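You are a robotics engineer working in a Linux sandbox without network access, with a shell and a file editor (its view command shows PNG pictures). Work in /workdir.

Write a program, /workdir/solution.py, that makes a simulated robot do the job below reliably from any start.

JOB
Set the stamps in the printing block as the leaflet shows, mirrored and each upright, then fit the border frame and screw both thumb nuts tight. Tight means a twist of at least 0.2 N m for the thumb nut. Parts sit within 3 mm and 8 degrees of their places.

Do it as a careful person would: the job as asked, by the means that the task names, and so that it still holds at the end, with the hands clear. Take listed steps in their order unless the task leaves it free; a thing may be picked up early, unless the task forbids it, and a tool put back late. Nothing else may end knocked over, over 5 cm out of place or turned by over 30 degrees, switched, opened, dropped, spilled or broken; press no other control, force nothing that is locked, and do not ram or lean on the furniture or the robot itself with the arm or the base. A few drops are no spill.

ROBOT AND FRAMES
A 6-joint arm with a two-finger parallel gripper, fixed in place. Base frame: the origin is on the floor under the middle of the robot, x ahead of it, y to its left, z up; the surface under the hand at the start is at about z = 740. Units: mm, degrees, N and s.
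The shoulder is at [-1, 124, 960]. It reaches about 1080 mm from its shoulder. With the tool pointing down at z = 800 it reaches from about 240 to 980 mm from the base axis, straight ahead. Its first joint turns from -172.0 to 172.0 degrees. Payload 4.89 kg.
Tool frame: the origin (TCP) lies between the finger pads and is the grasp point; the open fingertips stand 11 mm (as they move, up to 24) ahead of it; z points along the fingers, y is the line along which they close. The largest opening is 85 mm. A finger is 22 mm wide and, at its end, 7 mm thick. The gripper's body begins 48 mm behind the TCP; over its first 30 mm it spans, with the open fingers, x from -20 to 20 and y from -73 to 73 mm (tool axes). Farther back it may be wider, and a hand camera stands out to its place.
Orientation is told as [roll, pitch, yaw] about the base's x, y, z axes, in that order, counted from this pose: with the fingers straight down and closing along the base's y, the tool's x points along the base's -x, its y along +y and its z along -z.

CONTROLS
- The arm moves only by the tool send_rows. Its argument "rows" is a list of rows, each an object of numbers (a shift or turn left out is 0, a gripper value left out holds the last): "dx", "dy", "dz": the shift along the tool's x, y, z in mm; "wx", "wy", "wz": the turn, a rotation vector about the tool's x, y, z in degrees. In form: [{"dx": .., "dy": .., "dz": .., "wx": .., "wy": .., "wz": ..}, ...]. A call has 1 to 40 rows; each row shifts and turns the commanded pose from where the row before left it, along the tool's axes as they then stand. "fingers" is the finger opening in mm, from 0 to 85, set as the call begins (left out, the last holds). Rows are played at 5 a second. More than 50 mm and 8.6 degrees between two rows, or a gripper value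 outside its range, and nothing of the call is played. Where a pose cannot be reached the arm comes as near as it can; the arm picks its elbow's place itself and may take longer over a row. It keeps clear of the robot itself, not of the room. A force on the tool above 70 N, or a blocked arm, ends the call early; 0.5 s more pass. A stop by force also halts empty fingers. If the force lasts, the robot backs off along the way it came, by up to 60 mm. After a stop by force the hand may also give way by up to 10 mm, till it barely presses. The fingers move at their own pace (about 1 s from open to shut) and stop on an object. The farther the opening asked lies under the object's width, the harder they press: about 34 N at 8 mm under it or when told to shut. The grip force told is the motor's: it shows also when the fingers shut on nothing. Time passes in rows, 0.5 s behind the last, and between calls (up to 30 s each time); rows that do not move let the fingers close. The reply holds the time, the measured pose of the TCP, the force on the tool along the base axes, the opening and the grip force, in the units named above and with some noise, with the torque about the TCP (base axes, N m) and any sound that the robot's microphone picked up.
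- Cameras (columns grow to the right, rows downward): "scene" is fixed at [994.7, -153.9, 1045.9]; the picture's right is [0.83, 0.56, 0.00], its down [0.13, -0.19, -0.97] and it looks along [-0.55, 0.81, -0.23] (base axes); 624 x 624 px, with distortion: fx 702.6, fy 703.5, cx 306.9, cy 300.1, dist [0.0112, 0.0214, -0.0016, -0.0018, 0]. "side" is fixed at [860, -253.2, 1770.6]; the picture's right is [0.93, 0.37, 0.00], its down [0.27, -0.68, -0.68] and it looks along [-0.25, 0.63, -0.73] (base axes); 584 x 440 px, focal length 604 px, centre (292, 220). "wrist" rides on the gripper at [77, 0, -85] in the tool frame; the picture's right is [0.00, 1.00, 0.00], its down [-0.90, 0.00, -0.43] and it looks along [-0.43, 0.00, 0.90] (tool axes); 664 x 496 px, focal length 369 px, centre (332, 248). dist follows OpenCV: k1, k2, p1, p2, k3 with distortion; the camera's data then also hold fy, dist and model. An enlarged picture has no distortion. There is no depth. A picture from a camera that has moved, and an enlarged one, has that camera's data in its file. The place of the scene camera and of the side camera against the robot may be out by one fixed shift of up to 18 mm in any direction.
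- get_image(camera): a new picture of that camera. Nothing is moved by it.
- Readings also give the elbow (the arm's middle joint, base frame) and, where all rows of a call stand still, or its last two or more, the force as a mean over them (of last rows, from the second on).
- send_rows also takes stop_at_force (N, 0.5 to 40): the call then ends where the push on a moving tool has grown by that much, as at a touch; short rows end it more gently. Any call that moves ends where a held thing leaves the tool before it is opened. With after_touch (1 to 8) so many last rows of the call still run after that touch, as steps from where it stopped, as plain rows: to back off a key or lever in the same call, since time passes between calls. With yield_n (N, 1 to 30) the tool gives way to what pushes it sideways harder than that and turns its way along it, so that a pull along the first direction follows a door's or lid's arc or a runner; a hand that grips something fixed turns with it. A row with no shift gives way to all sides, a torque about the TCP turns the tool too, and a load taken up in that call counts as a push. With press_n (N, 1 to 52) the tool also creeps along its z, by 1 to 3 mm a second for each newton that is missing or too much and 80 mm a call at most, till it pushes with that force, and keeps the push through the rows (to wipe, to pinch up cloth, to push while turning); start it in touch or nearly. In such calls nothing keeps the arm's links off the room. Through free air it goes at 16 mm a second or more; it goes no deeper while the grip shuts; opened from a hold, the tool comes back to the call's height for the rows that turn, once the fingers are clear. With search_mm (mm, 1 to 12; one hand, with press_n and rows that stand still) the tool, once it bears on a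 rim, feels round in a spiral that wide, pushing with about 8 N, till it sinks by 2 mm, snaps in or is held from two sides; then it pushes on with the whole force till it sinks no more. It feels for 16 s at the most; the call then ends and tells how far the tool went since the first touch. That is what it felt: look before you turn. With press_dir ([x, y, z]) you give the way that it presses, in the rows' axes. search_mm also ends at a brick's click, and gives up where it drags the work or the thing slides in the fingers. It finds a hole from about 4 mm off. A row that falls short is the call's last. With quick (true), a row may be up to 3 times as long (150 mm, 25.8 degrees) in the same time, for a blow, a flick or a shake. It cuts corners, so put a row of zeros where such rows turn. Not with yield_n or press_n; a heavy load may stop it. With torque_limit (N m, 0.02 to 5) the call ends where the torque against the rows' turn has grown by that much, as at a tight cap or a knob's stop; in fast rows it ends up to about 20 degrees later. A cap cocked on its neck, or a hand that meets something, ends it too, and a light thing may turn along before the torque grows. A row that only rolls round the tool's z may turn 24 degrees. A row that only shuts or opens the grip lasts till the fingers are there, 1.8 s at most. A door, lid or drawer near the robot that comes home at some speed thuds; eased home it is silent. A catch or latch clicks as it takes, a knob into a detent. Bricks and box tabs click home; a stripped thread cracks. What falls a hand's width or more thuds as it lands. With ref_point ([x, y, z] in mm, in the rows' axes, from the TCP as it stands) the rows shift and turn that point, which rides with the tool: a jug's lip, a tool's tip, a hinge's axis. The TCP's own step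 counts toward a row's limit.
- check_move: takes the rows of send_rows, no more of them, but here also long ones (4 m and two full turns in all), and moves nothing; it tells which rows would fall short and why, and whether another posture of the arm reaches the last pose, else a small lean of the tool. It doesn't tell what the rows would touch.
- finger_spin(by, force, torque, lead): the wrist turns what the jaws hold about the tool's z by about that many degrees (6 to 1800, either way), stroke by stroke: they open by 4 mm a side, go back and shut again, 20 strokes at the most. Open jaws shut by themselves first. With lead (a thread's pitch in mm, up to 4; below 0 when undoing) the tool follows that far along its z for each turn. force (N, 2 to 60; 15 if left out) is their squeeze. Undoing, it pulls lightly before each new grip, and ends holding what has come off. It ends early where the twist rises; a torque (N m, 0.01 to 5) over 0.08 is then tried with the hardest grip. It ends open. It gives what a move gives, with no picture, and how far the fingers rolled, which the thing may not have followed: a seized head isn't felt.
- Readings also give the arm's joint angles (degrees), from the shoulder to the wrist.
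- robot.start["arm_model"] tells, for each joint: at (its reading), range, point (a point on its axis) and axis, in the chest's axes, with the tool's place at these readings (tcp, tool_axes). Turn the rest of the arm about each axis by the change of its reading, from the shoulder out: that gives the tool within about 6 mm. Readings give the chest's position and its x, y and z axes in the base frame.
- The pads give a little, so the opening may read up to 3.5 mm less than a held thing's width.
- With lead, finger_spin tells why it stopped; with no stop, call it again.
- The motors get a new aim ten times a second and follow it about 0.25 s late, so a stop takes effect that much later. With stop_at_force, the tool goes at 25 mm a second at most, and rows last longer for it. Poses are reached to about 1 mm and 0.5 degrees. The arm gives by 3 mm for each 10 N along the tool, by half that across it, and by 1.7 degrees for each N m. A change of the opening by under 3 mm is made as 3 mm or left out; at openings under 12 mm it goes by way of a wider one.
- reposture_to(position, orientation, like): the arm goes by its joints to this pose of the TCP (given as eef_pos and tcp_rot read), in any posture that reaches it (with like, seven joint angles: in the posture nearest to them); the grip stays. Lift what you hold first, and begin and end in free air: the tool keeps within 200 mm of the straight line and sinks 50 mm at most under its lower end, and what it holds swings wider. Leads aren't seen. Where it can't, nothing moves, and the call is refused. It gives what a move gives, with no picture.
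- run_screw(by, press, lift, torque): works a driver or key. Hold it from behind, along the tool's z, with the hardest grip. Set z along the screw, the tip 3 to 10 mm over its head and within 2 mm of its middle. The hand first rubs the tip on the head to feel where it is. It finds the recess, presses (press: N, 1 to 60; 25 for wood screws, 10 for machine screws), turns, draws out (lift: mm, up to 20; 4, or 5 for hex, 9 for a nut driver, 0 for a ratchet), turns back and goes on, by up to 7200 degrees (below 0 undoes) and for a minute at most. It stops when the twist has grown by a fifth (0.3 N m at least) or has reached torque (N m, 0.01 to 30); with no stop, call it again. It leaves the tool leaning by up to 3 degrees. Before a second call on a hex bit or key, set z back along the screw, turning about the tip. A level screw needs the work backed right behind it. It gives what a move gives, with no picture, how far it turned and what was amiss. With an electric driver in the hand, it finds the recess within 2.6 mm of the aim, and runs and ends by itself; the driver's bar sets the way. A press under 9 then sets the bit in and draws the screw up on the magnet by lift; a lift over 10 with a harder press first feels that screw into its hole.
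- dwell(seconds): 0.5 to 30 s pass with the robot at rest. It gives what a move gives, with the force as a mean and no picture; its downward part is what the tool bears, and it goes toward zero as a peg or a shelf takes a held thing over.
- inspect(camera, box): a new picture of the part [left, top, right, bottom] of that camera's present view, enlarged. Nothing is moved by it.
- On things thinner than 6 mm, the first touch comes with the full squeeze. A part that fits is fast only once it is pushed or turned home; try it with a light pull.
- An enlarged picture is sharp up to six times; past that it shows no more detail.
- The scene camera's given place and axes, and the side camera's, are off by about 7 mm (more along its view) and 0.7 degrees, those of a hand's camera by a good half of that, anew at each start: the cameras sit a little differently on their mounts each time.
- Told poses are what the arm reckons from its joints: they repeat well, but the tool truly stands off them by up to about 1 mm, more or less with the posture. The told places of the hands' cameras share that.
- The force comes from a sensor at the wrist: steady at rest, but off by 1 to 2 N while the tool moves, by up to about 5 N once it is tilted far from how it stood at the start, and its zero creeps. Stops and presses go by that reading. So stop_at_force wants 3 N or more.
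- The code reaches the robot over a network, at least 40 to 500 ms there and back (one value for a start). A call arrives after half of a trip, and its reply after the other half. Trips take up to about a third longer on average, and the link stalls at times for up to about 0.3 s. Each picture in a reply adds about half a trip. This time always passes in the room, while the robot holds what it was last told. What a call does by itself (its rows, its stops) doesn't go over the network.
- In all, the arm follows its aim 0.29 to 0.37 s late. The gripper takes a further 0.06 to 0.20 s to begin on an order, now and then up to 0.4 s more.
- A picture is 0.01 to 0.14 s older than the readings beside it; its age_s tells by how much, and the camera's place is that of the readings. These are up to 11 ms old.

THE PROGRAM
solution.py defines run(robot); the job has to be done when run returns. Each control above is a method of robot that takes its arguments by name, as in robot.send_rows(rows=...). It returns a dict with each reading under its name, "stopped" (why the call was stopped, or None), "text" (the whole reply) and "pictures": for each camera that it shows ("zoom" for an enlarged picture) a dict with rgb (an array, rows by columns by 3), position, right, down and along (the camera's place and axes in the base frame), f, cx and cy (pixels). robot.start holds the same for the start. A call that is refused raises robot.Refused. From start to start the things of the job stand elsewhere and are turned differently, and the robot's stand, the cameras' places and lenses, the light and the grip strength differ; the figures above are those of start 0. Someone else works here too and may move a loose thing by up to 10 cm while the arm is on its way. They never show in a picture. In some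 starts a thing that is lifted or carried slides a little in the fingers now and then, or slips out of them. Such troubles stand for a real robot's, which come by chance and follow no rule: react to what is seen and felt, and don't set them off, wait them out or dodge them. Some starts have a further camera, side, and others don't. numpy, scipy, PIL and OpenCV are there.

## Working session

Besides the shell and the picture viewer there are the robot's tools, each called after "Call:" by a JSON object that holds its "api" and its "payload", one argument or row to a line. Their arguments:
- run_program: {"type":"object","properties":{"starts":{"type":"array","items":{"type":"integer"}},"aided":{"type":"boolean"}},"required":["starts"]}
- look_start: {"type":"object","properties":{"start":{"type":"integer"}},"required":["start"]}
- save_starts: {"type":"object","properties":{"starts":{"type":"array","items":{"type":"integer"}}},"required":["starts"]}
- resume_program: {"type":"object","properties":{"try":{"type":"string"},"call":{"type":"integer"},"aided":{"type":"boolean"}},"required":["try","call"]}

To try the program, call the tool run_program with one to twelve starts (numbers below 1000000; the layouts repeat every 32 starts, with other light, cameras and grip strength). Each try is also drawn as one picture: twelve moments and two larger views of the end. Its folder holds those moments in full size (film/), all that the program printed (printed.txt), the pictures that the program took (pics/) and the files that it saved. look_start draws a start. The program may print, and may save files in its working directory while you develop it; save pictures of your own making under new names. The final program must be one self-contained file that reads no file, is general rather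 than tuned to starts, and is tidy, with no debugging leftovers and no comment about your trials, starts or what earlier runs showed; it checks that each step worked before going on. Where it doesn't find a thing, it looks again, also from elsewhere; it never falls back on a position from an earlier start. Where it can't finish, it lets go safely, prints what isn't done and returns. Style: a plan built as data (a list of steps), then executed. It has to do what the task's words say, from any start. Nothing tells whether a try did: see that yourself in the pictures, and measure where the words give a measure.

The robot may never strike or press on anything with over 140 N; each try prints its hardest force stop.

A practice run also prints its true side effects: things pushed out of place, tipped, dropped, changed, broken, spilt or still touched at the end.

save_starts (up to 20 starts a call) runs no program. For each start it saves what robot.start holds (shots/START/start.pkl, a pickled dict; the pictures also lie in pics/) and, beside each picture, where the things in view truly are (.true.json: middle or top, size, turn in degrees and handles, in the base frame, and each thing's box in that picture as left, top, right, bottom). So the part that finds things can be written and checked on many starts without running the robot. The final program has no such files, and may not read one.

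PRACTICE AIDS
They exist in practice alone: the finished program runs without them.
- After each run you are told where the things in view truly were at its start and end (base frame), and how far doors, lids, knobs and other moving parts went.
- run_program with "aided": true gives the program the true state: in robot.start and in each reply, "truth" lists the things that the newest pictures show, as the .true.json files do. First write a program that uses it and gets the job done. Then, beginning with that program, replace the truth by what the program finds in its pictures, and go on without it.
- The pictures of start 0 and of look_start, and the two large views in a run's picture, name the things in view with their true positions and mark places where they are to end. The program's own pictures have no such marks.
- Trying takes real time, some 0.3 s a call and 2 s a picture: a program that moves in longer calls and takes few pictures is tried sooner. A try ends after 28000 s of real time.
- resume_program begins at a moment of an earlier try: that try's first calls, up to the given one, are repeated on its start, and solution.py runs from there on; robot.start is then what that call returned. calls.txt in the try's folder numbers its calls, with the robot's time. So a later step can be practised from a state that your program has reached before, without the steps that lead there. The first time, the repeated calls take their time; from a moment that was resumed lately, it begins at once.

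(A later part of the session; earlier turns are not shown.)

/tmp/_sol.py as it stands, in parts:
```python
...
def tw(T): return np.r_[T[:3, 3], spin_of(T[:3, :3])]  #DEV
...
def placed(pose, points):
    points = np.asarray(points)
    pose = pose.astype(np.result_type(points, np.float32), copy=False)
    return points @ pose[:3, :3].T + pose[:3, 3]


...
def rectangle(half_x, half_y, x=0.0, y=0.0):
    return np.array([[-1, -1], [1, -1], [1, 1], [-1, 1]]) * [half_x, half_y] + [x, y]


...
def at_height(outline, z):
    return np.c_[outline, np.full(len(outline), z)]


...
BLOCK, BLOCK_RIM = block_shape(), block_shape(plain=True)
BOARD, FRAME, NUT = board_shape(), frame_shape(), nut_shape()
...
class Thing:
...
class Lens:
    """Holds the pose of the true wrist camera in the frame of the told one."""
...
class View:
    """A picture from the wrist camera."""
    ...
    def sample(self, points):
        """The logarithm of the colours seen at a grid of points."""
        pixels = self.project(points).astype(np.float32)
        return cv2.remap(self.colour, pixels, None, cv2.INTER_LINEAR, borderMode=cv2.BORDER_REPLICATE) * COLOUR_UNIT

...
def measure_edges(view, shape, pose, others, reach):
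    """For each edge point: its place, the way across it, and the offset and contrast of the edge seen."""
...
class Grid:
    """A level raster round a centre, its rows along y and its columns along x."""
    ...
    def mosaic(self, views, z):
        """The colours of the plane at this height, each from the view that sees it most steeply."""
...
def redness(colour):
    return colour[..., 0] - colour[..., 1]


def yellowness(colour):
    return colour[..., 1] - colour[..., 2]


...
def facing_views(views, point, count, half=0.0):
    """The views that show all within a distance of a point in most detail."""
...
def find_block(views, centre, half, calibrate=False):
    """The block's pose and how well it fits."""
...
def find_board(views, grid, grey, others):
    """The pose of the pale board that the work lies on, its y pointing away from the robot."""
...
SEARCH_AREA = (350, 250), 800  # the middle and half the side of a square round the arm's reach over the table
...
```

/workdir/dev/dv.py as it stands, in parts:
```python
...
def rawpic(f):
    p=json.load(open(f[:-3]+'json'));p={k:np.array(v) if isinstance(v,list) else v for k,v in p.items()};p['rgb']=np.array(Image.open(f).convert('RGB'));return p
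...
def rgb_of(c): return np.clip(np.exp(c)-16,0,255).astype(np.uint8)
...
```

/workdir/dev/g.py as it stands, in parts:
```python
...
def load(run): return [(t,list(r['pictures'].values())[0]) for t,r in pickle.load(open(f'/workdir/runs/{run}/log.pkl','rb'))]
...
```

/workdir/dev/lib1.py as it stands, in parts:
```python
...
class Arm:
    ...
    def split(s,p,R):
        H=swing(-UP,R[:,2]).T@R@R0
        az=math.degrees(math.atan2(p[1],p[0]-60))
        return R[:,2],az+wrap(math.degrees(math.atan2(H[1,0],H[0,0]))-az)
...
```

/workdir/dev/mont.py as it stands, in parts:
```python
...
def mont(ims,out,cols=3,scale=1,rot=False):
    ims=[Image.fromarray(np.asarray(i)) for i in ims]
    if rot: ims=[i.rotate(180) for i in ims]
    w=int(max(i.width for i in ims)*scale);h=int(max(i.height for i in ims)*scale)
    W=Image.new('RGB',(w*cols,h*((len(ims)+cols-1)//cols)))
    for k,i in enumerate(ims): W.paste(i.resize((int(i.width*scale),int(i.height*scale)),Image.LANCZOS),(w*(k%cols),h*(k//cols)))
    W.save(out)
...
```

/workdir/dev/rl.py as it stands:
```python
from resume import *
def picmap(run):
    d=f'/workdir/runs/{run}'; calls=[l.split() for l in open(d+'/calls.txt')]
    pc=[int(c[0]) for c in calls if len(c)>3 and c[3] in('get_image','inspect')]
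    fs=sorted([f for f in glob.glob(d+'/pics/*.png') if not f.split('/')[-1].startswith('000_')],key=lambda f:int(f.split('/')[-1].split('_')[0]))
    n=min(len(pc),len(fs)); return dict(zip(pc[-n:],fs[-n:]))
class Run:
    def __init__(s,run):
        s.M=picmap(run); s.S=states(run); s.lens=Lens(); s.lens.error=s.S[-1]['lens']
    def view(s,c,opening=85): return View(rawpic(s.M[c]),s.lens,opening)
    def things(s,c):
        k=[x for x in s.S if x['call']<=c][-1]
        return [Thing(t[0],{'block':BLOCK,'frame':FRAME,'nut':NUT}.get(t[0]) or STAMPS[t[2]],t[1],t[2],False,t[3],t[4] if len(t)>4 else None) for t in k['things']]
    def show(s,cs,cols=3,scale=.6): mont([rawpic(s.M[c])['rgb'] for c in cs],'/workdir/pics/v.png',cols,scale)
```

Call:
{"api": "run_program", "payload": {
  "starts": [55,56,57,58,59,60,62,63,36,41,45,33]
}}

```text
start 55: the program ran to its end; ended at 1871 s after 1062 calls; force stops 0; side effects: none; picture: runs/024_start55/film.png
truly, at the start (base frame, mm): printing block middle [395.0, 377.0, 759.0], turned 25.0 degrees; letter y stamp middle [639.0, 319.0, 761.0], turned 100.0 degrees; letter o stamp middle [333.0, 684.0, 761.0], turned -112.0 degrees; letter u stamp middle [713.0, 211.0, 749.0], turned 25.0 degrees; flower stamp middle [328.0, 730.0, 761.0], turned 32.0 degrees; letter a stamp middle [545.0, 678.0, 761.0], turned 23.0 degrees; letter r stamp middle [731.0, 267.0, 761.0], turned 171.0 degrees; letter e stamp middle [653.0, 397.0, 761.0], turned 49.0 degrees; letter i stamp middle [668.0, 258.0, 761.0], turned -106.0 degrees; letter n stamp middle [689.0, 327.0, 761.0], turned -19.0 degrees; letter v stamp middle [202.0, 588.0, 761.0], turned 81.0 degrees; letter i stamp middle [316.0, 770.0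, 761.0], turned 10.0 degrees; letter t stamp middle [147.0, 598.0, 749.0], turned 102.0 degrees; letter e stamp middle [223.0, 733.0, 761.0], turned 140.0 degrees; letter d stamp middle [729.0, 405.0, 761.0], turned 138.0 degrees; border frame middle [532.0, 560.0, 756.0], turned -45.0 degrees
truly, at the end (base frame, mm): printing block middle [395.0, 375.0, 759.0], turned 25.0 degrees; letter y stamp middle [445.0, 420.0, 767.0], turned 25.0 degrees; letter o stamp middle [425.0, 412.0, 766.0], turned -155.0 degrees; letter u stamp middle [405.0, 402.0, 765.0], turned 25.0 degrees; flower stamp middle [385.0, 393.0, 765.0], turned 115.0 degrees; letter a stamp middle [366.0, 383.0, 764.0], turned 26.0 degrees; letter r stamp middle [346.0, 374.0, 763.0], turned 25.0 degrees; letter e stamp middle [327.0, 365.0, 762.0], turned 25.0 degrees; letter i stamp middle [462.0, 384.0, 767.0], turned -155.0 degrees; letter n stamp middle [442.0, 375.0, 766.0], turned 25.0 degrees; letter v stamp middle [422.0, 366.0, 765.0], turned 25.0 degrees; letter i stamp middle [402.0, 357.0, 764.0], turned 25.0 degrees; letter t stamp middle [383.0, 348.0, 763.0], turned 26.0 degrees; letter e stamp middle [363.0, 338.0, 762.0], turned 25.0 degrees; letter d stamp middle [344.0, 330.0, 762.0], turned 25.0 degrees; border frame middle [395.0, 374.0, 769.0], turned -155.0 degrees
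set the stamp Y in row 1, pocket 7: the stamp is no longer where it was
The nut bears a twist of 0.30 N m.
The nut bears a twist of 0.31 N m.
All steps are done.

start 56: the program ran to its end; ended at 1865 s after 1112 calls; force stops 0; side effects: none; picture: runs/024_start56/film.png
truly, at the start (base frame, mm): printing block middle [374.0, 475.0, 760.0], turned -59.0 degrees; letter y stamp middle [674.0, 520.0, 761.0], turned -103.0 degrees; letter o stamp middle [288.0, 886.0, 761.0], turned 158.0 degrees; letter u stamp middle [719.0, 533.0, 761.0], turned -11.0 degrees; flower stamp middle [153.0, 801.0, 761.0], turned -68.0 degrees; letter a stamp middle [569.0, 721.0, 761.0], turned -29.0 degrees; letter r stamp middle [683.0, 337.0, 756.0], turned -179.0 degrees; letter e stamp middle [677.0, 585.0, 761.0], turned -136.0 degrees; letter i stamp middle [593.0, 404.0, 761.0], turned 136.0 degrees; letter n stamp middle [620.0, 436.0, 761.0], turned -152.0 degrees; letter v stamp middle [170.0, 740.0, 761.0], turned 34.0 degrees; letter i stamp middle [250.0, 830.0, 761.0], turned -100.0 degrees; letter t stamp middle [132.0, 726.0, 761.0], turned -67.0 degrees; letter e stamp middle [214.0, 681.0, 761.0], turned -16.0 degrees; letter d stamp middle [646.0, 281.0, 749.0], turned -155.0 degrees; border frame middle [496.0, 666.0, 756.0], turned -45.0 degrees
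truly, at the end (base frame, mm): printing block middle [373.0, 474.0, 760.0], turned -58.0 degrees; letter y stamp middle [424.0, 429.0, 766.0], turned -59.0 degrees; letter o stamp middle [412.0, 447.0, 766.0], turned -58.0 degrees; letter u stamp middle [401.0, 465.0, 767.0], turned -58.0 degrees; flower stamp middle [389.0, 484.0, 767.0], turned -58.0 degrees; letter a stamp middle [378.0, 502.0, 767.0], turned -58.0 degrees; letter r stamp middle [367.0, 520.0, 768.0], turned -58.0 degrees; letter e stamp middle [355.0, 538.0, 768.0], turned -58.0 degrees; letter i stamp middle [390.0, 408.0, 763.0], turned 121.0 degrees; letter n stamp middle [379.0, 426.0, 763.0], turned -58.0 degrees; letter v stamp middle [366.0, 445.0, 763.0], turned -58.0 degrees; letter i stamp middle [355.0, 462.0, 763.0], turned -58.0 degrees; letter t stamp middle [344.0, 481.0, 764.0], turned -58.0 degrees; letter e stamp middle [332.0, 500.0, 764.0], turned -58.0 degrees; letter d stamp middle [321.0, 518.0, 764.0], turned -58.0 degrees; border frame middle [372.0, 474.0, 770.0], turned -58.0 degrees
set the stamp N in row 2, pocket 6: the stamp is no longer where it was
The nut bears a twist of 0.38 N m.
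The nut bears a twist of 0.38 N m.
All steps are done.

start 57: the program ran to its end; ended at 1503 s after 884 calls; force stops 0; side effects: none; picture: runs/024_start57/film.png
truly, at the start (base frame, mm): printing block middle [430.0, 391.0, 758.0], turned -103.0 degrees; letter y stamp middle [844.0, 354.0, 761.0], turned 107.0 degrees; letter o stamp middle [271.0, 600.0, 761.0], turned -85.0 degrees; letter u stamp middle [690.0, 269.0, 761.0], turned 158.0 degrees; flower stamp middle [225.0, 676.0, 761.0], turned 145.0 degrees; letter a stamp middle [484.0, 694.0, 761.0], turned -18.0 degrees; letter r stamp middle [716.0, 231.0, 761.0], turned 41.0 degrees; letter e stamp middle [693.0, 586.0, 761.0], turned -65.0 degrees; letter i stamp middle [745.0, 211.0, 761.0], turned -79.0 degrees; letter n stamp middle [638.0, 296.0, 761.0], turned -34.0 degrees; letter v stamp middle [317.0, 550.0, 761.0], turned -89.0 degrees; letter i stamp middle [370.0, 783.0, 761.0], turned 60.0 degrees; letter t stamp middle [433.0, 719.0, 761.0], turned -150.0 degrees; letter e stamp middle [385.0, 578.0, 761.0], turned -81.0 degrees; letter d stamp middle [764.0, 343.0, 761.0], turned 70.0 degrees; border frame middle [602.0, 560.0, 756.0], turned -45.0 degrees
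truly, at the end (base frame, mm): printing block middle [429.0, 390.0, 758.0], turned -103.0 degrees; letter y stamp middle [434.0, 323.0, 762.0], turned -103.0 degrees; letter o stamp middle [439.0, 343.0, 763.0], turned -103.0 degrees; letter u stamp middle [444.0, 365.0, 764.0], turned -103.0 degrees; flower stamp middle [449.0, 385.0, 764.0], turned 77.0 degrees; letter a stamp middle [454.0, 406.0, 765.0], turned -103.0 degrees; letter r stamp middle [459.0, 427.0, 766.0], turned -103.0 degrees; letter e stamp middle [464.0, 448.0, 766.0], turned -104.0 degrees; letter i stamp middle [395.0, 331.0, 761.0], turned -104.0 degrees; letter n stamp middle [400.0, 353.0, 762.0], turned -103.0 degrees; letter v stamp middle [404.0, 374.0, 763.0], turned -103.0 degrees; letter i stamp middle [409.0, 395.0, 764.0], turned 77.0 degrees; letter t stamp middle [415.0, 416.0, 764.0], turned -103.0 degrees; letter e stamp middle [419.0, 436.0, 765.0], turned -103.0 degrees; letter d stamp middle [425.0, 458.0, 766.0], turned -104.0 degrees; border frame middle [429.0, 390.0, 768.0], turned -104.0 degrees
The nut bears a twist of 0.40 N m.
The nut bears a twist of 0.35 N m.
All steps are done.

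start 58: the program ran to its end; ended at 1964 s after 1153 calls; force stops 0; side effects: none; picture: runs/024_start58/film.png
truly, at the start (base frame, mm): printing block middle [466.0, 253.0, 758.0], turned 172.0 degrees; letter y stamp middle [815.0, 337.0, 761.0], turned -96.0 degrees; letter o stamp middle [436.0, 694.0, 761.0], turned -151.0 degrees; letter u stamp middle [764.0, 170.0, 761.0], turned 68.0 degrees; flower stamp middle [280.0, 598.0, 761.0], turned 45.0 degrees; letter a stamp middle [499.0, 670.0, 761.0], turned -166.0 degrees; letter r stamp middle [658.0, 285.0, 761.0], turned -99.0 degrees; letter e stamp middle [793.0, 409.0, 761.0], turned 90.0 degrees; letter i stamp middle [844.0, 287.0, 761.0], turned -93.0 degrees; letter n stamp middle [682.0, 186.0, 761.0], turned -167.0 degrees; letter v stamp middle [379.0, 663.0, 761.0], turned -172.0 degrees; letter i stamp middle [186.0, 563.0, 749.0], turned -54.0 degrees; letter t stamp middle [468.0, 714.0, 761.0], turned 52.0 degrees; letter e stamp middle [322.0, 695.0, 761.0], turned 151.0 degrees; letter d stamp middle [749.0, 301.0, 761.0], turned 13.0 degrees; border frame middle [602.0, 489.0, 756.0], turned -45.0 degrees
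truly, at the end (base frame, mm): printing block middle [465.0, 252.0, 758.0], turned 172.0 degrees; letter y stamp middle [398.0, 241.0, 761.0], turned 172.0 degrees; letter o stamp middle [420.0, 238.0, 762.0], turned -8.0 degrees; letter u stamp middle [441.0, 235.0, 763.0], turned 172.0 degrees; flower stamp middle [462.0, 232.0, 763.0], turned 82.0 degrees; letter a stamp middle [484.0, 229.0, 764.0], turned 172.0 degrees; letter r stamp middle [505.0, 227.0, 765.0], turned 172.0 degrees; letter e stamp middle [527.0, 223.0, 765.0], turned 172.0 degrees; letter i stamp middle [467.0, 272.0, 764.0], turned 173.0 degrees; letter n stamp middle [425.0, 278.0, 763.0], turned 172.0 degrees; letter v stamp middle [446.0, 275.0, 763.0], turned 172.0 degrees; letter i stamp middle [403.0, 281.0, 762.0], turned -8.0 degrees; letter t stamp middle [489.0, 269.0, 765.0], turned 172.0 degrees; letter e stamp middle [511.0, 266.0, 765.0], turned 172.0 degrees; letter d stamp middle [532.0, 263.0, 766.0], turned 172.0 degrees; border frame middle [464.0, 251.0, 768.0], turned 172.0 degrees
set the stamp R in row 1, pocket 2: the hand stopped on its way (stopped in row 11: the held thing left the tool; the commanded pose is now the measured one)
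set the stamp A in row 1, pocket 3: the fingers didn't close properly on the stamp
set the stamp Y in row 1, pocket 7: the hand stopped on its way (stopped in row 9: the held thing left the tool; the commanded pose is now the measured one)
The nut bears a twist of 0.39 N m.
The nut bears a twist of 0.41 N m.
All steps are done.

start 59: the program ran to its end; ended at 1815 s after 1065 calls; force stops 0; side effects: none; picture: runs/024_start59/film.png
truly, at the start (base frame, mm): printing block middle [411.0, 496.0, 759.0], turned -136.0 degrees; letter y stamp middle [817.0, 375.0, 761.0], turned -146.0 degrees; letter o stamp middle [417.0, 636.0, 761.0], turned -72.0 degrees; letter u stamp middle [865.0, 373.0, 761.0], turned -65.0 degrees; flower stamp middle [254.0, 684.0, 761.0], turned 166.0 degrees; letter a stamp middle [492.0, 742.0, 761.0], turned -94.0 degrees; letter r stamp middle [800.0, 436.0, 761.0], turned -4.0 degrees; letter e stamp middle [824.0, 503.0, 761.0], turned 75.0 degrees; letter i stamp middle [781.0, 272.0, 761.0], turned 155.0 degrees; letter n stamp middle [851.0, 468.0, 761.0], turned 55.0 degrees; letter v stamp middle [459.0, 848.0, 761.0], turned 179.0 degrees; letter i stamp middle [356.0, 588.0, 761.0], turned 26.0 degrees; letter t stamp middle [428.0, 811.0, 761.0], turned -137.0 degrees; letter e stamp middle [394.0, 695.0, 761.0], turned -179.0 degrees; letter d stamp middle [833.0, 278.0, 753.0], turned -38.0 degrees; border frame middle [638.0, 595.0, 756.0], turned -45.0 degrees
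truly, at the end (base frame, mm): printing block middle [410.0, 495.0, 758.0], turned -137.0 degrees; letter y stamp middle [377.0, 436.0, 761.0], turned -137.0 degrees; letter o stamp middle [392.0, 450.0, 762.0], turned -135.0 degrees; letter u stamp middle [408.0, 465.0, 763.0], turned -137.0 degrees; flower stamp middle [424.0, 480.0, 764.0], turned -137.0 degrees; letter a stamp middle [439.0, 495.0, 765.0], turned -137.0 degrees; letter r stamp middle [455.0, 509.0, 766.0], turned -137.0 degrees; letter e stamp middle [428.0, 539.0, 766.0], turned -136.0 degrees; letter i stamp middle [349.0, 465.0, 761.0], turned 44.0 degrees; letter n stamp middle [365.0, 480.0, 762.0], turned -136.0 degrees; letter v stamp middle [381.0, 494.0, 763.0], turned -136.0 degrees; letter i stamp middle [396.0, 509.0, 764.0], turned 43.0 degrees; letter t stamp middle [412.0, 524.0, 765.0], turned -137.0 degrees; letter e stamp middle [471.0, 525.0, 767.0], turned -137.0 degrees; letter d stamp middle [444.0, 553.0, 767.0], turned -137.0 degrees; border frame middle [409.0, 495.0, 769.0], turned 43.0 degrees
fit the border frame: the frame is no longer where it was
The nut bears a twist of 0.34 N m.
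The nut bears a twist of 0.34 N m.
All steps are done.

start 60: the program ran to its end; ended at 1764 s after 1013 calls; force stops 0; side effects: none; picture: runs/024_start60/film.png
truly, at the start (base frame, mm): printing block middle [449.0, 339.0, 758.0], turned 68.0 degrees; letter y stamp middle [668.0, 373.0, 761.0], turned 19.0 degrees; letter o stamp middle [355.0, 728.0, 761.0], turned 85.0 degrees; letter u stamp middle [937.0, 291.0, 749.0], turned 59.0 degrees; flower stamp middle [324.0, 590.0, 761.0], turned 0.0 degrees; letter a stamp middle [474.0, 641.0, 761.0], turned 76.0 degrees; letter r stamp middle [894.0, 332.0, 761.0], turned 120.0 degrees; letter e stamp middle [766.0, 361.0, 761.0], turned -150.0 degrees; letter i stamp middle [750.0, 189.0, 761.0], turned -11.0 degrees; letter n stamp middle [811.0, 160.0, 749.0], turned -40.0 degrees; letter v stamp middle [327.0, 686.0, 761.0], turned -163.0 degrees; letter i stamp middle [413.0, 764.0, 761.0], turned -112.0 degrees; letter t stamp middle [445.0, 586.0, 761.0], turned -160.0 degrees; letter e stamp middle [277.0, 532.0, 749.0], turned -25.0 degrees; letter d stamp middle [751.0, 242.0, 761.0], turned 86.0 degrees; border frame middle [648.0, 545.0, 756.0], turned -48.0 degrees
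truly, at the end (base frame, mm): printing block middle [449.0, 338.0, 758.0], turned 67.0 degrees; letter y stamp middle [455.0, 406.0, 765.0], turned 67.0 degrees; letter o stamp middle [447.0, 386.0, 765.0], turned 67.0 degrees; letter u stamp middle [439.0, 365.0, 764.0], turned 67.0 degrees; flower stamp middle [430.0, 345.0, 763.0], turned 157.0 degrees; letter a stamp middle [422.0, 326.0, 763.0], turned 67.0 degrees; letter r stamp middle [413.0, 306.0, 762.0], turned 67.0 degrees; letter e stamp middle [405.0, 286.0, 761.0], turned 67.0 degrees; letter i stamp middle [468.0, 330.0, 764.0], turned 67.0 degrees; letter n stamp middle [485.0, 370.0, 765.0], turned 67.0 degrees; letter v stamp middle [476.0, 350.0, 764.0], turned 67.0 degrees; letter i stamp middle [493.0, 390.0, 766.0], turned 68.0 degrees; letter t stamp middle [460.0, 310.0, 763.0], turned 67.0 degrees; letter e stamp middle [451.0, 290.0, 762.0], turned 67.0 degrees; letter d stamp middle [442.0, 270.0, 761.0], turned 67.0 degrees; border frame middle [449.0, 338.0, 768.0], turned 67.0 degrees
The nut bears a twist of 0.35 N m.
The nut bears a twist of 0.41 N m.
All steps are done.

start 62: the program ran to its end; ended at 1765 s after 1066 calls; force stops 0; side effects: none; picture: runs/024_start62/film.png
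truly, at the start (base frame, mm): printing block middle [399.0, 456.0, 759.0], turned 4.0 degrees; letter y stamp middle [779.0, 477.0, 761.0], turned -145.0 degrees; letter o stamp middle [435.0, 804.0, 761.0], turned -95.0 degrees; letter u stamp middle [844.0, 379.0, 761.0], turned 125.0 degrees; flower stamp middle [202.0, 706.0, 761.0], turned -67.0 degrees; letter a stamp middle [457.0, 711.0, 761.0], turned -43.0 degrees; letter r stamp middle [593.0, 398.0, 761.0], turned -150.0 degrees; letter e stamp middle [657.0, 462.0, 761.0], turned -11.0 degrees; letter i stamp middle [717.0, 259.0, 761.0], turned 66.0 degrees; letter n stamp middle [763.0, 395.0, 761.0], turned -89.0 degrees; letter v stamp middle [294.0, 624.0, 761.0], turned -30.0 degrees; letter i stamp middle [373.0, 687.0, 761.0], turned 16.0 degrees; letter t stamp middle [258.0, 557.0, 749.0], turned -146.0 degrees; letter e stamp middle [400.0, 831.0, 761.0], turned 73.0 degrees; letter d stamp middle [625.0, 363.0, 761.0], turned 78.0 degrees; border frame middle [567.0, 595.0, 756.0], turned -45.0 degrees
truly, at the end (base frame, mm): printing block middle [398.0, 455.0, 759.0], turned 4.0 degrees; letter y stamp middle [461.0, 479.0, 767.0], turned 4.0 degrees; letter o stamp middle [439.0, 478.0, 766.0], turned -176.0 degrees; letter u stamp middle [417.0, 476.0, 766.0], turned 4.0 degrees; flower stamp middle [396.0, 474.0, 765.0], turned 4.0 degrees; letter a stamp middle [374.0, 473.0, 765.0], turned 4.0 degrees; letter r stamp middle [352.0, 472.0, 764.0], turned 4.0 degrees; letter e stamp middle [356.0, 431.0, 763.0], turned 4.0 degrees; letter i stamp middle [398.0, 434.0, 764.0], turned -176.0 degrees; letter n stamp middle [441.0, 438.0, 765.0], turned 4.0 degrees; letter v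 stamp middle [420.0, 436.0, 765.0], turned 4.0 degrees; letter i stamp middle [464.0, 439.0, 766.0], turned -176.0 degrees; letter t stamp middle [377.0, 433.0, 764.0], turned 4.0 degrees; letter e stamp middle [331.0, 471.0, 763.0], turned 4.0 degrees; letter d stamp middle [334.0, 430.0, 762.0], turned 4.0 degrees; border frame middle [398.0, 454.0, 769.0], turned -176.0 degrees
set the stamp O in row 1, pocket 6: the hand stopped on its way (stopped in row 13: the held thing left the tool; the commanded pose is now the measured one)
set the stamp I in row 2, pocket 4: the hand stopped on its way (stopped in row 8: the held thing left the tool; the commanded pose is now the measured one)
The nut bears a twist of 0.46 N m.
The nut bears a twist of 0.41 N m.
All steps are done.

start 63: the program ran to its end; ended at 2138 s after 1216 calls; force stops 0; side effects: none; picture: runs/024_start63/film.png
truly, at the start (base frame, mm): printing block middle [487.0, 375.0, 757.0], turned 145.0 degrees; letter y stamp middle [879.0, 376.0, 761.0], turned -66.0 degrees; letter o stamp middle [328.0, 607.0, 761.0], turned -177.0 degrees; letter u stamp middle [947.0, 307.0, 749.0], turned -136.0 degrees; flower stamp middle [329.0, 670.0, 761.0], turned 172.0 degrees; letter a stamp middle [590.0, 724.0, 761.0], turned 15.0 degrees; letter r stamp middle [812.0, 282.0, 761.0], turned 88.0 degrees; letter e stamp middle [819.0, 420.0, 761.0], turned 12.0 degrees; letter i stamp middle [813.0, 184.0, 753.0], turned 22.0 degrees; letter n stamp middle [783.0, 253.0, 761.0], turned 45.0 degrees; letter v stamp middle [468.0, 815.0, 761.0], turned -13.0 degrees; letter i stamp middle [404.0, 760.0, 761.0], turned -172.0 degrees; letter t stamp middle [434.0,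 832.0, 753.0], turned -32.0 degrees; letter e stamp middle [394.0, 543.0, 761.0], turned -163.0 degrees; letter d stamp middle [732.0, 343.0, 761.0], turned 160.0 degrees; border frame middle [673.0, 560.0, 756.0], turned -45.0 degrees
truly, at the end (base frame, mm): printing block middle [486.0, 373.0, 757.0], turned 145.0 degrees; letter y stamp middle [422.0, 394.0, 761.0], turned 145.0 degrees; letter o stamp middle [438.0, 381.0, 761.0], turned 145.0 degrees; letter u stamp middle [456.0, 369.0, 762.0], turned 145.0 degrees; flower stamp middle [475.0, 356.0, 762.0], turned 56.0 degrees; letter a stamp middle [492.0, 344.0, 763.0], turned 145.0 degrees; letter r stamp middle [509.0, 331.0, 763.0], turned 145.0 degrees; letter e stamp middle [527.0, 319.0, 763.0], turned 145.0 degrees; letter i stamp middle [444.0, 426.0, 763.0], turned -35.0 degrees; letter n stamp middle [462.0, 414.0, 763.0], turned 145.0 degrees; letter v stamp middle [480.0, 401.0, 764.0], turned 145.0 degrees; letter i stamp middle [497.0, 389.0, 764.0], turned 145.0 degrees; letter t stamp middle [515.0, 376.0, 764.0], turned 145.0 degrees; letter e stamp middle [533.0, 364.0, 765.0], turned 145.0 degrees; letter d stamp middle [550.0, 352.0, 765.0], turned 145.0 degrees; border frame middle [484.0, 372.0, 768.0], turned 145.0 degrees
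The nut bears a twist of 0.35 N m.
The nut bears a twist of 0.33 N m.
screw the right thumb nut tight: the nut doesn't sit in its place
The nut bears a twist of 0.36 N m.
screw the right thumb nut tight: the nut doesn't sit in its place
The nut bears a twist of 0.33 N m.
All steps are done.

start 36: the program ran to its end; ended at 254 s after 150 calls; force stops 0; side effects: none; picture: runs/024_start36/film.png
truly, at the start (base frame, mm): printing block middle [476.0, 367.0, 759.0], turned -150.0 degrees; letter y stamp middle [843.0, 378.0, 761.0], turned -28.0 degrees; letter o stamp middle [351.0, 577.0, 761.0], turned -58.0 degrees; letter u stamp middle [652.0, 334.0, 761.0], turned -119.0 degrees; flower stamp middle [422.0, 636.0, 761.0], turned 141.0 degrees; letter a stamp middle [500.0, 712.0, 761.0], turned 123.0 degrees; letter r stamp middle [778.0, 222.0, 753.0], turned 137.0 degrees; letter e stamp middle [748.0, 395.0, 761.0], turned 173.0 degrees; letter i stamp middle [747.0, 313.0, 761.0], turned -42.0 degrees; letter n stamp middle [706.0, 253.0, 761.0], turned -63.0 degrees; letter v stamp middle [256.0, 728.0, 753.0], turned 163.0 degrees; letter i stamp middle [326.0, 657.0, 761.0], turned -41.0 degrees; letter t stamp middle [247.0, 660.0, 761.0], turned 138.0 degrees; letter e stamp middle [439.0, 804.0, 761.0], turned -79.0 degrees; letter d stamp middle [799.0, 324.0, 761.0], turned -1.0 degrees; border frame middle [602.0, 560.0, 756.0], turned -45.0 degrees
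truly, at the end (base frame, mm): printing block middle [476.0, 367.0, 759.0], turned -150.0 degrees; letter y stamp middle [843.0, 378.0, 761.0], turned -28.0 degrees; letter o stamp middle [351.0, 577.0, 761.0], turned -58.0 degrees; letter u stamp middle [652.0, 334.0, 761.0], turned -119.0 degrees; flower stamp middle [422.0, 636.0, 761.0], turned 141.0 degrees; letter a stamp middle [500.0, 712.0, 761.0], turned 123.0 degrees; letter r stamp middle [778.0, 222.0, 753.0], turned 137.0 degrees; letter e stamp middle [748.0, 395.0, 761.0], turned 173.0 degrees; letter i stamp middle [747.0, 313.0, 761.0], turned -42.0 degrees; letter n stamp middle [706.0, 253.0, 761.0], turned -63.0 degrees; letter v stamp middle [256.0, 728.0, 753.0], turned 163.0 degrees; letter i stamp middle [326.0, 657.0, 761.0], turned -41.0 degrees; letter t stamp middle [247.0, 660.0, 761.0], turned 138.0 degrees; letter e stamp middle [439.0, 804.0, 761.0], turned -79.0 degrees; letter d stamp middle [799.0, 324.0, 761.0], turned -1.0 degrees; border frame middle [602.0, 560.0, 756.0], turned -45.0 degrees
find the block and the parts: the block and the board aren't to be seen
find the block and the parts: the block and the board aren't to be seen
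find the block and the parts: the block and the board aren't to be seen
find the block and the parts: the hand stopped on its way (out of reach)
find the block and the parts: there is no clear way for the hand
find the block and the parts: there is no clear way for the hand
find the block and the parts: there is no clear way for the hand
find the block and the parts: there is no clear way for the hand
Not done: find the block and the parts; set the stamp E in row 1, pocket 1; set the stamp R in row 1, pocket 2; set the stamp A in row 1, pocket 3; set the stamp * in row 1, pocket 4; set the stamp U in row 1, pocket 5; set the stamp O in row 1, pocket 6; set the stamp Y in row 1, pocket 7; set the stamp D in row 2, pocket 1; set the stamp E in row 2, pocket 2; set the stamp T in row 2, pocket 3; set the stamp I in row 2, pocket 4; set the stamp V in row 2, pocket 5; set the stamp N in row 2, pocket 6; set the stamp I in row 2, pocket 7; check the stamps; fit the border frame; screw the left thumb nut tight; screw the right thumb nut tight; check the finished block

start 41: the program ran to its end; ended at 2225 s after 1168 calls; force stops 0; side effects: none; picture: runs/024_start41/film.png
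truly, at the start (base frame, mm): printing block middle [567.0, 525.0, 761.0], turned -45.0 degrees; letter y stamp middle [944.0, 415.0, 761.0], turned -136.0 degrees; letter o stamp middle [483.0, 678.0, 761.0], turned -153.0 degrees; letter u stamp middle [912.0, 360.0, 753.0], turned 48.0 degrees; flower stamp middle [512.0, 801.0, 761.0], turned 101.0 degrees; letter a stamp middle [527.0, 738.0, 761.0], turned 141.0 degrees; letter r stamp middle [757.0, 359.0, 761.0], turned 29.0 degrees; letter e stamp middle [792.0, 491.0, 761.0], turned -59.0 degrees; letter i stamp middle [812.0, 369.0, 761.0], turned -176.0 degrees; letter n stamp middle [805.0, 287.0, 761.0], turned -159.0 degrees; letter v stamp middle [385.0, 622.0, 761.0], turned -29.0 degrees; letter i stamp middle [379.0, 721.0, 761.0], turned -2.0 degrees; letter t stamp middle [370.0, 860.0, 749.0], turned -102.0 degrees; letter e stamp middle [336.0, 735.0, 761.0], turned -115.0 degrees; letter d stamp middle [866.0, 486.0, 761.0], turned -131.0 degrees; border frame middle [673.0, 631.0, 756.0], turned -45.0 degrees
truly, at the end (base frame, mm): printing block middle [567.0, 524.0, 761.0], turned -45.0 degrees; letter y stamp middle [626.0, 493.0, 767.0], turned -45.0 degrees; letter o stamp middle [611.0, 508.0, 767.0], turned 135.0 degrees; letter u stamp middle [596.0, 523.0, 767.0], turned -45.0 degrees; flower stamp middle [581.0, 538.0, 767.0], turned -45.0 degrees; letter a stamp middle [565.0, 553.0, 767.0], turned -45.0 degrees; letter r stamp middle [550.0, 570.0, 767.0], turned -45.0 degrees; letter e stamp middle [522.0, 541.0, 767.0], turned -45.0 degrees; letter i stamp middle [598.0, 464.0, 767.0], turned -45.0 degrees; letter n stamp middle [583.0, 480.0, 767.0], turned -45.0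 degrees; letter v stamp middle [568.0, 495.0, 767.0], turned -45.0 degrees; letter i stamp middle [553.0, 510.0, 767.0], turned 135.0 degrees; letter t stamp middle [537.0, 526.0, 767.0], turned -45.0 degrees; letter e stamp middle [535.0, 585.0, 767.0], turned -45.0 degrees; letter d stamp middle [507.0, 556.0, 767.0], turned -45.0 degrees; border frame middle [565.0, 524.0, 771.0], turned 135.0 degrees
The nut bears a twist of 0.29 N m.
The nut bears a twist of 0.29 N m.
All steps are done.

start 45: the program ran to its end; ended at 1908 s after 1178 calls; force stops 0; side effects: none; picture: runs/024_start45/film.png
truly, at the start (base frame, mm): printing block middle [349.0, 502.0, 759.0], turned 41.0 degrees; letter y stamp middle [512.0, 434.0, 761.0], turned 54.0 degrees; letter o stamp middle [216.0, 769.0, 761.0], turned -174.0 degrees; letter u stamp middle [734.0, 444.0, 761.0], turned 36.0 degrees; flower stamp middle [273.0, 714.0, 761.0], turned 107.0 degrees; letter a stamp middle [505.0, 789.0, 761.0], turned 122.0 degrees; letter r stamp middle [665.0, 323.0, 761.0], turned 137.0 degrees; letter e stamp middle [586.0, 716.0, 761.0], turned -169.0 degrees; letter i stamp middle [634.0, 299.0, 761.0], turned -6.0 degrees; letter n stamp middle [793.0, 428.0, 761.0], turned -151.0 degrees; letter v stamp middle [248.0, 588.0, 753.0], turned -136.0 degrees; letter i stamp middle [189.0, 649.0, 753.0], turned 45.0 degrees; letter t stamp middle [203.0, 817.0, 753.0], turned -133.0 degrees; letter e stamp middle [245.0, 827.0, 761.0], turned 73.0 degrees; letter d stamp middle [778.0, 349.0, 749.0], turned -156.0 degrees; border frame middle [532.0, 631.0, 756.0], turned -45.0 degrees
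truly, at the end (base frame, mm): printing block middle [348.0, 500.0, 759.0], turned 40.0 degrees; letter y stamp middle [385.0, 556.0, 768.0], turned 39.0 degrees; letter o stamp middle [368.0, 542.0, 767.0], turned -140.0 degrees; letter u stamp middle [352.0, 529.0, 766.0], turned 40.0 degrees; flower stamp middle [335.0, 515.0, 765.0], turned 39.0 degrees; letter a stamp middle [318.0, 501.0, 764.0], turned 40.0 degrees; letter r stamp middle [302.0, 488.0, 763.0], turned 40.0 degrees; letter e stamp middle [328.0, 456.0, 763.0], turned 40.0 degrees; letter i stamp middle [411.0, 526.0, 767.0], turned -140.0 degrees; letter n stamp middle [394.0, 512.0, 766.0], turned 40.0 degrees; letter v stamp middle [378.0, 498.0, 765.0], turned 40.0 degrees; letter i stamp middle [361.0, 484.0, 765.0], turned 40.0 degrees; letter t stamp middle [345.0, 471.0, 764.0], turned 40.0 degrees; letter e stamp middle [286.0, 474.0, 762.0], turned 40.0 degrees; letter d stamp middle [311.0, 442.0, 762.0], turned 40.0 degrees; border frame middle [347.0, 500.0, 769.0], turned 40.0 degrees
set the stamp U in row 1, pocket 5: the fingers didn't close properly on the stamp
The nut bears a twist of 0.37 N m.
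The nut bears a twist of 0.35 N m.
All steps are done.

start 33: the program ran to its end; ended at 1782 s after 998 calls; force stops 0; side effects: none; picture: runs/024_start33/film.png
truly, at the start (base frame, mm): printing block middle [403.0, 419.0, 759.0], turned -5.0 degrees; letter y stamp middle [877.0, 367.0, 749.0], turned 177.0 degrees; letter o stamp middle [231.0, 708.0, 761.0], turned -42.0 degrees; letter u stamp middle [679.0, 354.0, 761.0], turned -44.0 degrees; flower stamp middle [418.0, 799.0, 761.0], turned 78.0 degrees; letter a stamp middle [463.0, 708.0, 761.0], turned -9.0 degrees; letter r stamp middle [750.0, 417.0, 761.0], turned -18.0 degrees; letter e stamp middle [655.0, 445.0, 761.0], turned -52.0 degrees; letter i stamp middle [633.0, 375.0, 761.0], turned -36.0 degrees; letter n stamp middle [734.0, 218.0, 749.0], turned 11.0 degrees; letter v stamp middle [325.0, 661.0, 761.0], turned -127.0 degrees; letter i stamp middle [242.0, 611.0, 761.0], turned 78.0 degrees; letter t stamp middle [269.0, 741.0, 761.0], turned -131.0 degrees; letter e stamp middle [287.0, 644.0, 761.0], turned 164.0 degrees; letter d stamp middle [752.0, 271.0, 761.0], turned -56.0 degrees; border frame middle [576.0, 586.0, 756.0], turned -45.0 degrees
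truly, at the end (base frame, mm): printing block middle [403.0, 418.0, 759.0], turned -5.0 degrees; letter y stamp middle [469.0, 433.0, 767.0], turned -4.0 degrees; letter o stamp middle [447.0, 434.0, 766.0], turned 176.0 degrees; letter u stamp middle [426.0, 436.0, 766.0], turned -5.0 degrees; flower stamp middle [404.0, 438.0, 765.0], turned 175.0 degrees; letter a stamp middle [383.0, 440.0, 764.0], turned -5.0 degrees; letter r stamp middle [361.0, 442.0, 763.0], turned -5.0 degrees; letter e stamp middle [358.0, 401.0, 762.0], turned -4.0 degrees; letter i stamp middle [401.0, 398.0, 764.0], turned -5.0 degrees; letter n stamp middle [443.0, 395.0, 765.0], turned -4.0 degrees; letter v stamp middle [422.0, 396.0, 764.0], turned -4.0 degrees; letter i stamp middle [465.0, 393.0, 766.0], turned 175.0 degrees; letter t stamp middle [379.0, 400.0, 763.0], turned -5.0 degrees; letter e stamp middle [339.0, 443.0, 763.0], turned -5.0 degrees; letter d stamp middle [336.0, 403.0, 762.0], turned -5.0 degrees; border frame middle [402.0, 418.0, 769.0], turned -5.0 degrees
set the stamp V in row 2, pocket 5: the stamp is no longer where it was
The nut bears a twist of 0.42 N m.
The nut bears a twist of 0.38 N m.
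All steps are done.
```

```bash
cd /workdir; ls runs/024_start36/pics | head -8; head -40 runs/024_start36/calls.txt | tr '\n' ';'; cat > dev/t19.py <<'EOF'
from rl import *
M=picmap('024_start36'); cs=sorted(M); print(cs)
mont([rawpic(M[c])['rgb'] for c in cs[:8]],'/workdir/pics/v.png',4,.5)
lens=Lens(); views=[View(rawpic(M[c]),lens,85) for c in cs[:15]]
for vs in (views[:8],views):
    pose,share=find_block(vs,*SEARCH_AREA); print('block',share,tw(pose))
    grey=np.median([view.sample(placed(pose, at_height(rectangle(95, 45), 0))[None])[0] for view in facing_views(vs, pose[:3,3], 2)], (0, 1)); print(grey)
    board,share=find_board(vs,Grid(pose[:3,3],700,4.),grey,[Thing('block',BLOCK,pose)]); print('board',share,tw(board))
EOF
cd dev; python3 t19.py
```

```text
000_scene.json
000_scene.png
000_side.json
000_side.png
000_wrist.json
000_wrist.png
006_wrist.json
006_wrist.png
1 1.6 s send_rows;2 3.9 s send_rows;3 6.1 s send_rows;4 8.4 s send_rows;5 8.7 s get_image;6 11.1 s send_rows;7 11.3 s get_image;8 13.7 s send_rows;9 14.0 s get_image;10 16.4 s send_rows;11 16.6 s get_image;12 18.8 s send_rows;13 19.1 s get_image;14 21.5 s send_rows;15 21.8 s get_image;16 24.2 s send_rows;17 24.4 s get_image;18 26.8 s send_rows;19 27.1 s get_image;20 31.7 s send_rows;21 34.0 s send_rows;22 36.3 s send_rows;23 38.5 s send_rows;24 40.8 s send_rows;25 43.1 s send_rows;26 45.4 s send_rows;27 45.6 s get_image;28 48.2 s send_rows;29 48.5 s get_image;30 51.1 s send_rows;31 51.3 s get_image;32 54.0 s send_rows;33 54.4 s get_image;34 57.0 s send_rows;35 57.2 s get_image;36 59.8 s send_rows;37 60.1 s get_image;38 62.7 s send_rows;39 62.9 s get_image;40 68.8 s send_rows;[5, 7, 9, 11, 13, 15, 17, 19, 27, 29, 31, 33, 35, 37, 39, 42, 44, 46, 48, 50, 52, 54, 56, 64, 66, 68, 70, 72, 74, 76, 79, 81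, 83, 85, 87, 89, 91, 93, 101, 103, 105, 107, 109, 111, 113, 116, 118, 120, 122, 124, 126, 128, 130, 138, 140, 142, 144, 146, 148]
block 0.5389120448369343 [ 479.77  370.5   765.9     3.78    2.52 -149.46]
[4.58 4.62 4.57]
board 0.15203877839067878 [536.09 486.65 748.     0.    -0.   -45.07]
block 0.5747473566158529 [ 479.65  370.36  765.97    4.03    2.23 -149.44]
[4.57 4.62 4.56]
board 0.16432766905032503 [535.38 485.94 748.     0.    -0.   -45.12]
```

View /workdir/pics/v.png

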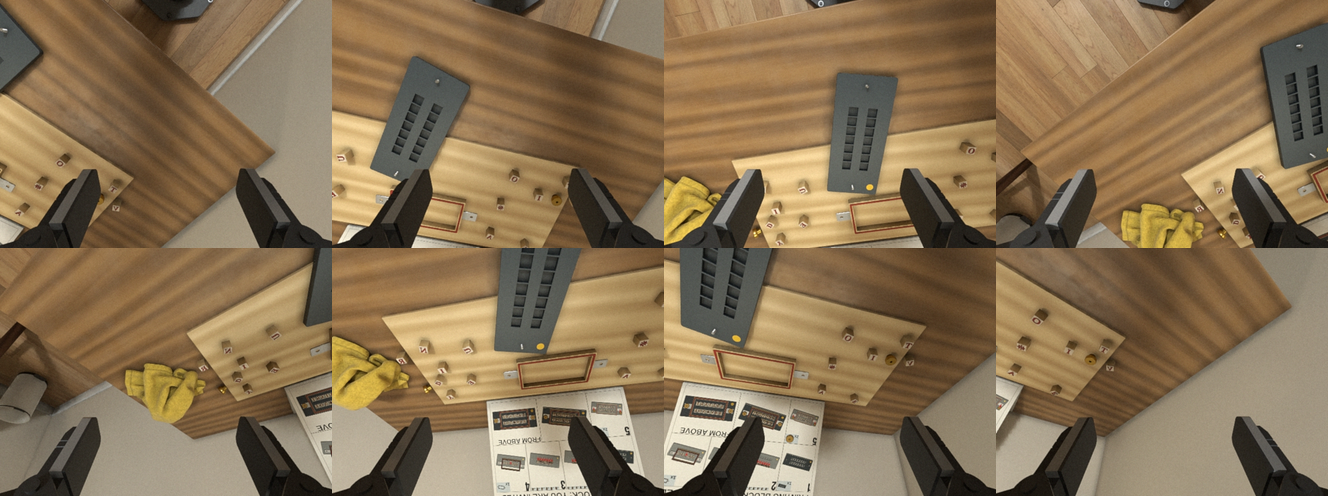

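```bash
cd /workdir; cat > dev/t20.py <<'EOF'
from rl import *
import re
runs=sorted(set(r.split('/')[-1] for p in('024_*','020_*','019_*','016_*') for r in glob.glob('/workdir/runs/'+p)))
seen=set(); out={}
for run in runs[::-1]:
    n=int(run.split('start')[1])
    if n in seen: continue
    seen.add(n)
    M=picmap(run); cs=sorted(M); lens=Lens(); vs=[View(rawpic(M[c]),lens,85) for c in cs[:8]]
    pose,share=find_block(vs,*SEARCH_AREA)
    grey=np.median([view.sample(placed(pose, at_height(rectangle(95, 45), 0))[None])[0] for view in facing_views(vs, pose[:3,3], 2)], (0, 1))
    others=[Thing('block',BLOCK,pose)]
    board,bs=find_board(vs,Grid(pose[:3,3],700,4.),grey,others)
    c=np.concatenate([measure_edges(v,BOARD,board,others,4)[3] for v in vs]); o=np.concatenate([measure_edges(v,BOARD,board,others,8)[2] for v in vs])
    print(run,f'{share:.2f} {bs:.2f}',tw(board)[[0,1,5]],'contrast',np.percentile(c,[25,50,75]).round(3).tolist(),'off',np.percentile(o,[25,50,75]),flush=True)
    out[run]=(pose,grey,board)
pickle.dump(out,open('/workdir/dev/boards.pkl','wb'))
EOF
cd dev; timeout 570 python3 t20.py
```

```text
024_start63 0.49 0.39 [638.48 520.62 -44.99] contrast [0.017, 0.063, 0.085] off [-4.22 -1.29  1.78]
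024_start62 0.70 0.62 [533.09 561.17 -44.9 ] contrast [0.042, 0.063, 0.085] off [-2.13 -0.06  0.52]
024_start60 0.69 0.53 [603.91 489.14 -44.89] contrast [0.036, 0.059, 0.073] off [-2.35 -0.21  1.  ]
024_start59 0.50 0.49 [603.32 562.49 -45.4 ] contrast [0.041, 0.056, 0.07] off [-1.78  0.33  2.23]
024_start58 0.70 0.52 [565.72 451.76 -44.77] contrast [0.05, 0.068, 0.087] off [-4.17 -2.37 -0.18]
024_start57 0.62 0.52 [564.89 532.22 -44.72] contrast [0.043, 0.066, 0.089] off [-0.91  0.11  3.12]
024_start56 0.72 0.50 [456.48 629.6  -44.77] contrast [0.04, 0.063, 0.081] off [-2.56 -1.39 -0.08]
024_start55 0.59 0.80 [500.51 521.36 -45.17] contrast [0.073, 0.095, 0.12] off [-0.93  0.03  1.05]
024_start45 0.61 0.61 [498.94 597.06 -45.19] contrast [0.048, 0.074, 0.098] off [-1.39 -0.35  0.67]
024_start41 0.52 0.51 [638.87 593.53 -44.75] contrast [0.035, 0.07, 0.097] off [-2.28 -0.57  1.73]
024_start36 0.54 0.15 [536.09 486.65 -45.07] contrast [0.005, 0.011, 0.03] off [-1.17  0.55  3.19]
024_start33 0.70 0.61 [538.85 552.09 -44.94] contrast [0.054, 0.073, 0.095] off [-3.49 -0.72  0.14]
020_start7 0.47 0.47 [-26.14 966.72  45.23] contrast [0.001, 0.004, 0.176] off [-2.25 -0.66  2.84]
020_start6 0.57 0.37 [431.18 591.83 -45.18] contrast [0.037, 0.071, 0.106] off [-3.84 -1.66  0.8 ]
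020_start5 0.66 0.52 [638.22 524.7  -45.26] contrast [0.036, 0.065, 0.095] off [-2.19 -0.44  1.17]
020_start3 0.58 0.50 [528.38 490.73 -44.9 ] contrast [0.031, 0.053, 0.072] off [-1.63 -0.32  0.58]
020_start22 0.72 0.69 [531.09 636.41 -44.65] contrast [0.046, 0.064, 0.085] off [-1.43 -0.89  2.19]
020_start21 0.58 0.54 [530.88 635.29 -44.76] contrast [0.039, 0.063, 0.087] off [-0.82  0.33  1.3 ]
020_start20 0.53 0.63 [456.98 632.56 -44.7 ] contrast [0.045, 0.07, 0.088] off [-2.43 -0.81  1.7 ]
020_start18 0.40 0.45 [426.42 600.35 -45.  ] contrast [0.047, 0.064, 0.08] off [-1.96  0.15  2.13]
020_start17 0.64 0.46 [536.25 557.02 -45.02] contrast [0.041, 0.071, 0.098] off [-3.82 -0.87  0.89]
020_start16 0.69 0.59 [570.45 597.45 -45.15] contrast [0.038, 0.066, 0.09] off [-1.1   0.19  1.2 ]
020_start12 0.39 0.46 [570.   520.78 -45.34] contrast [0.029, 0.051, 0.072] off [-2.05 -0.47  1.92]
020_start10 0.39 0.23 [526.6  551.28 -45.27] contrast [0.012, 0.039, 0.064] off [-5.62 -1.94  1.46]
019_start8 0.41 0.36 [598.25 558.39 -45.14] contrast [0.02, 0.045, 0.073] off [-3.12 -0.49  2.37]
019_start2 0.62 0.30 [573.91 600.59 -45.33] contrast [0.015, 0.054, 0.076] off [-1.58  0.59  4.59]
019_start19 0.47 0.54 [527.73 702.31 -44.76] contrast [0.052, 0.073, 0.091] off [-2.55  0.11  1.56]
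019_start15 0.73 0.62 [457.12 630.99 -44.74] contrast [0.066, 0.095, 0.121] off [-4.54 -1.56  0.69]
019_start14 0.38 0.41 [465.75 558.43 -45.22] contrast [0.027, 0.054, 0.073] off [-3.39 -1.87  1.99]
019_start11 0.58 0.40 [591.54 631.17 -44.81] contrast [0.009, 0.037, 0.071] off [-1.43  0.01  1.67]
016_start9 0.50 0.52 [638.82 602.01 -44.8 ] contrast [0.032, 0.057, 0.079] off [-0.83  0.68  2.21]
016_start4 0.42 0.46 [567.95 524.94 -45.23] contrast [0.03, 0.051, 0.069] off [-2.25  0.02  2.14]
016_start29 0.53 0.59 [644.12 599.53 -45.18] contrast [0.05, 0.076, 0.098] off [-1.37  0.08  2.49]
016_start13 0.52 0.26 [495.19 592.36 -45.24] contrast [0.015, 0.043, 0.062] off [-2.87 -1.28  1.2 ]
016_start1 0.55 0.43 [545.52 548.58 -45.18] contrast [0.014, 0.065, 0.097] off [-2.87 -0.05  2.15]
```

```bash
cd /workdir; cat > dev/t21.py <<'EOF'
from rl import *
B=pickle.load(open('/workdir/dev/boards.pkl','rb')); ims=[]
for run in ('024_start36','020_start7','020_start10','016_start13'):
    M=picmap(run); cs=sorted(M); lens=Lens(); vs=[View(rawpic(M[c]),lens,85) for c in cs[:8]]
    pose,grey,board=B[run]; grid=Grid(pose[:3,3],700,4.)
    colour,seen=grid.mosaic(vs,748)
    red, yellow = redness(colour - grey), yellowness(colour - grey)
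    wood = seen & (red > 0.14) & (yellow > 0.15) & (yellow < 0.55)
    pale = np.clip(np.mean(np.percentile(red[wood], (20, 80))) - red, -0.06, 0.06) * wood
    g=lambda a:np.repeat(np.clip(a*127+128,0,255).astype(np.uint8)[...,None],3,2)
    light=colour.mean(2)
    ims+=[rgb_of(colour),g(pale/.06),g((red-.3)/.25*seen),g((light-np.median(light[wood]))/.5*seen)]
    print(run,grey,np.percentile(red[wood],(5,20,50,80,95)))
mont(ims,'/workdir/pics/v.png',4,.9)
EOF
cd dev; python3 t21.py
```

```text
024_start36 [4.58 4.62 4.57] [0.19 0.23 0.28 0.3  0.32]
020_start7 [4.46 4.51 4.49] [0.15 0.16 0.28 0.32 0.34]
020_start10 [4.47 4.48 4.4 ] [0.18 0.22 0.26 0.28 0.29]
016_start13 [4.49 4.54 4.51] [0.17 0.2  0.26 0.28 0.29]
```

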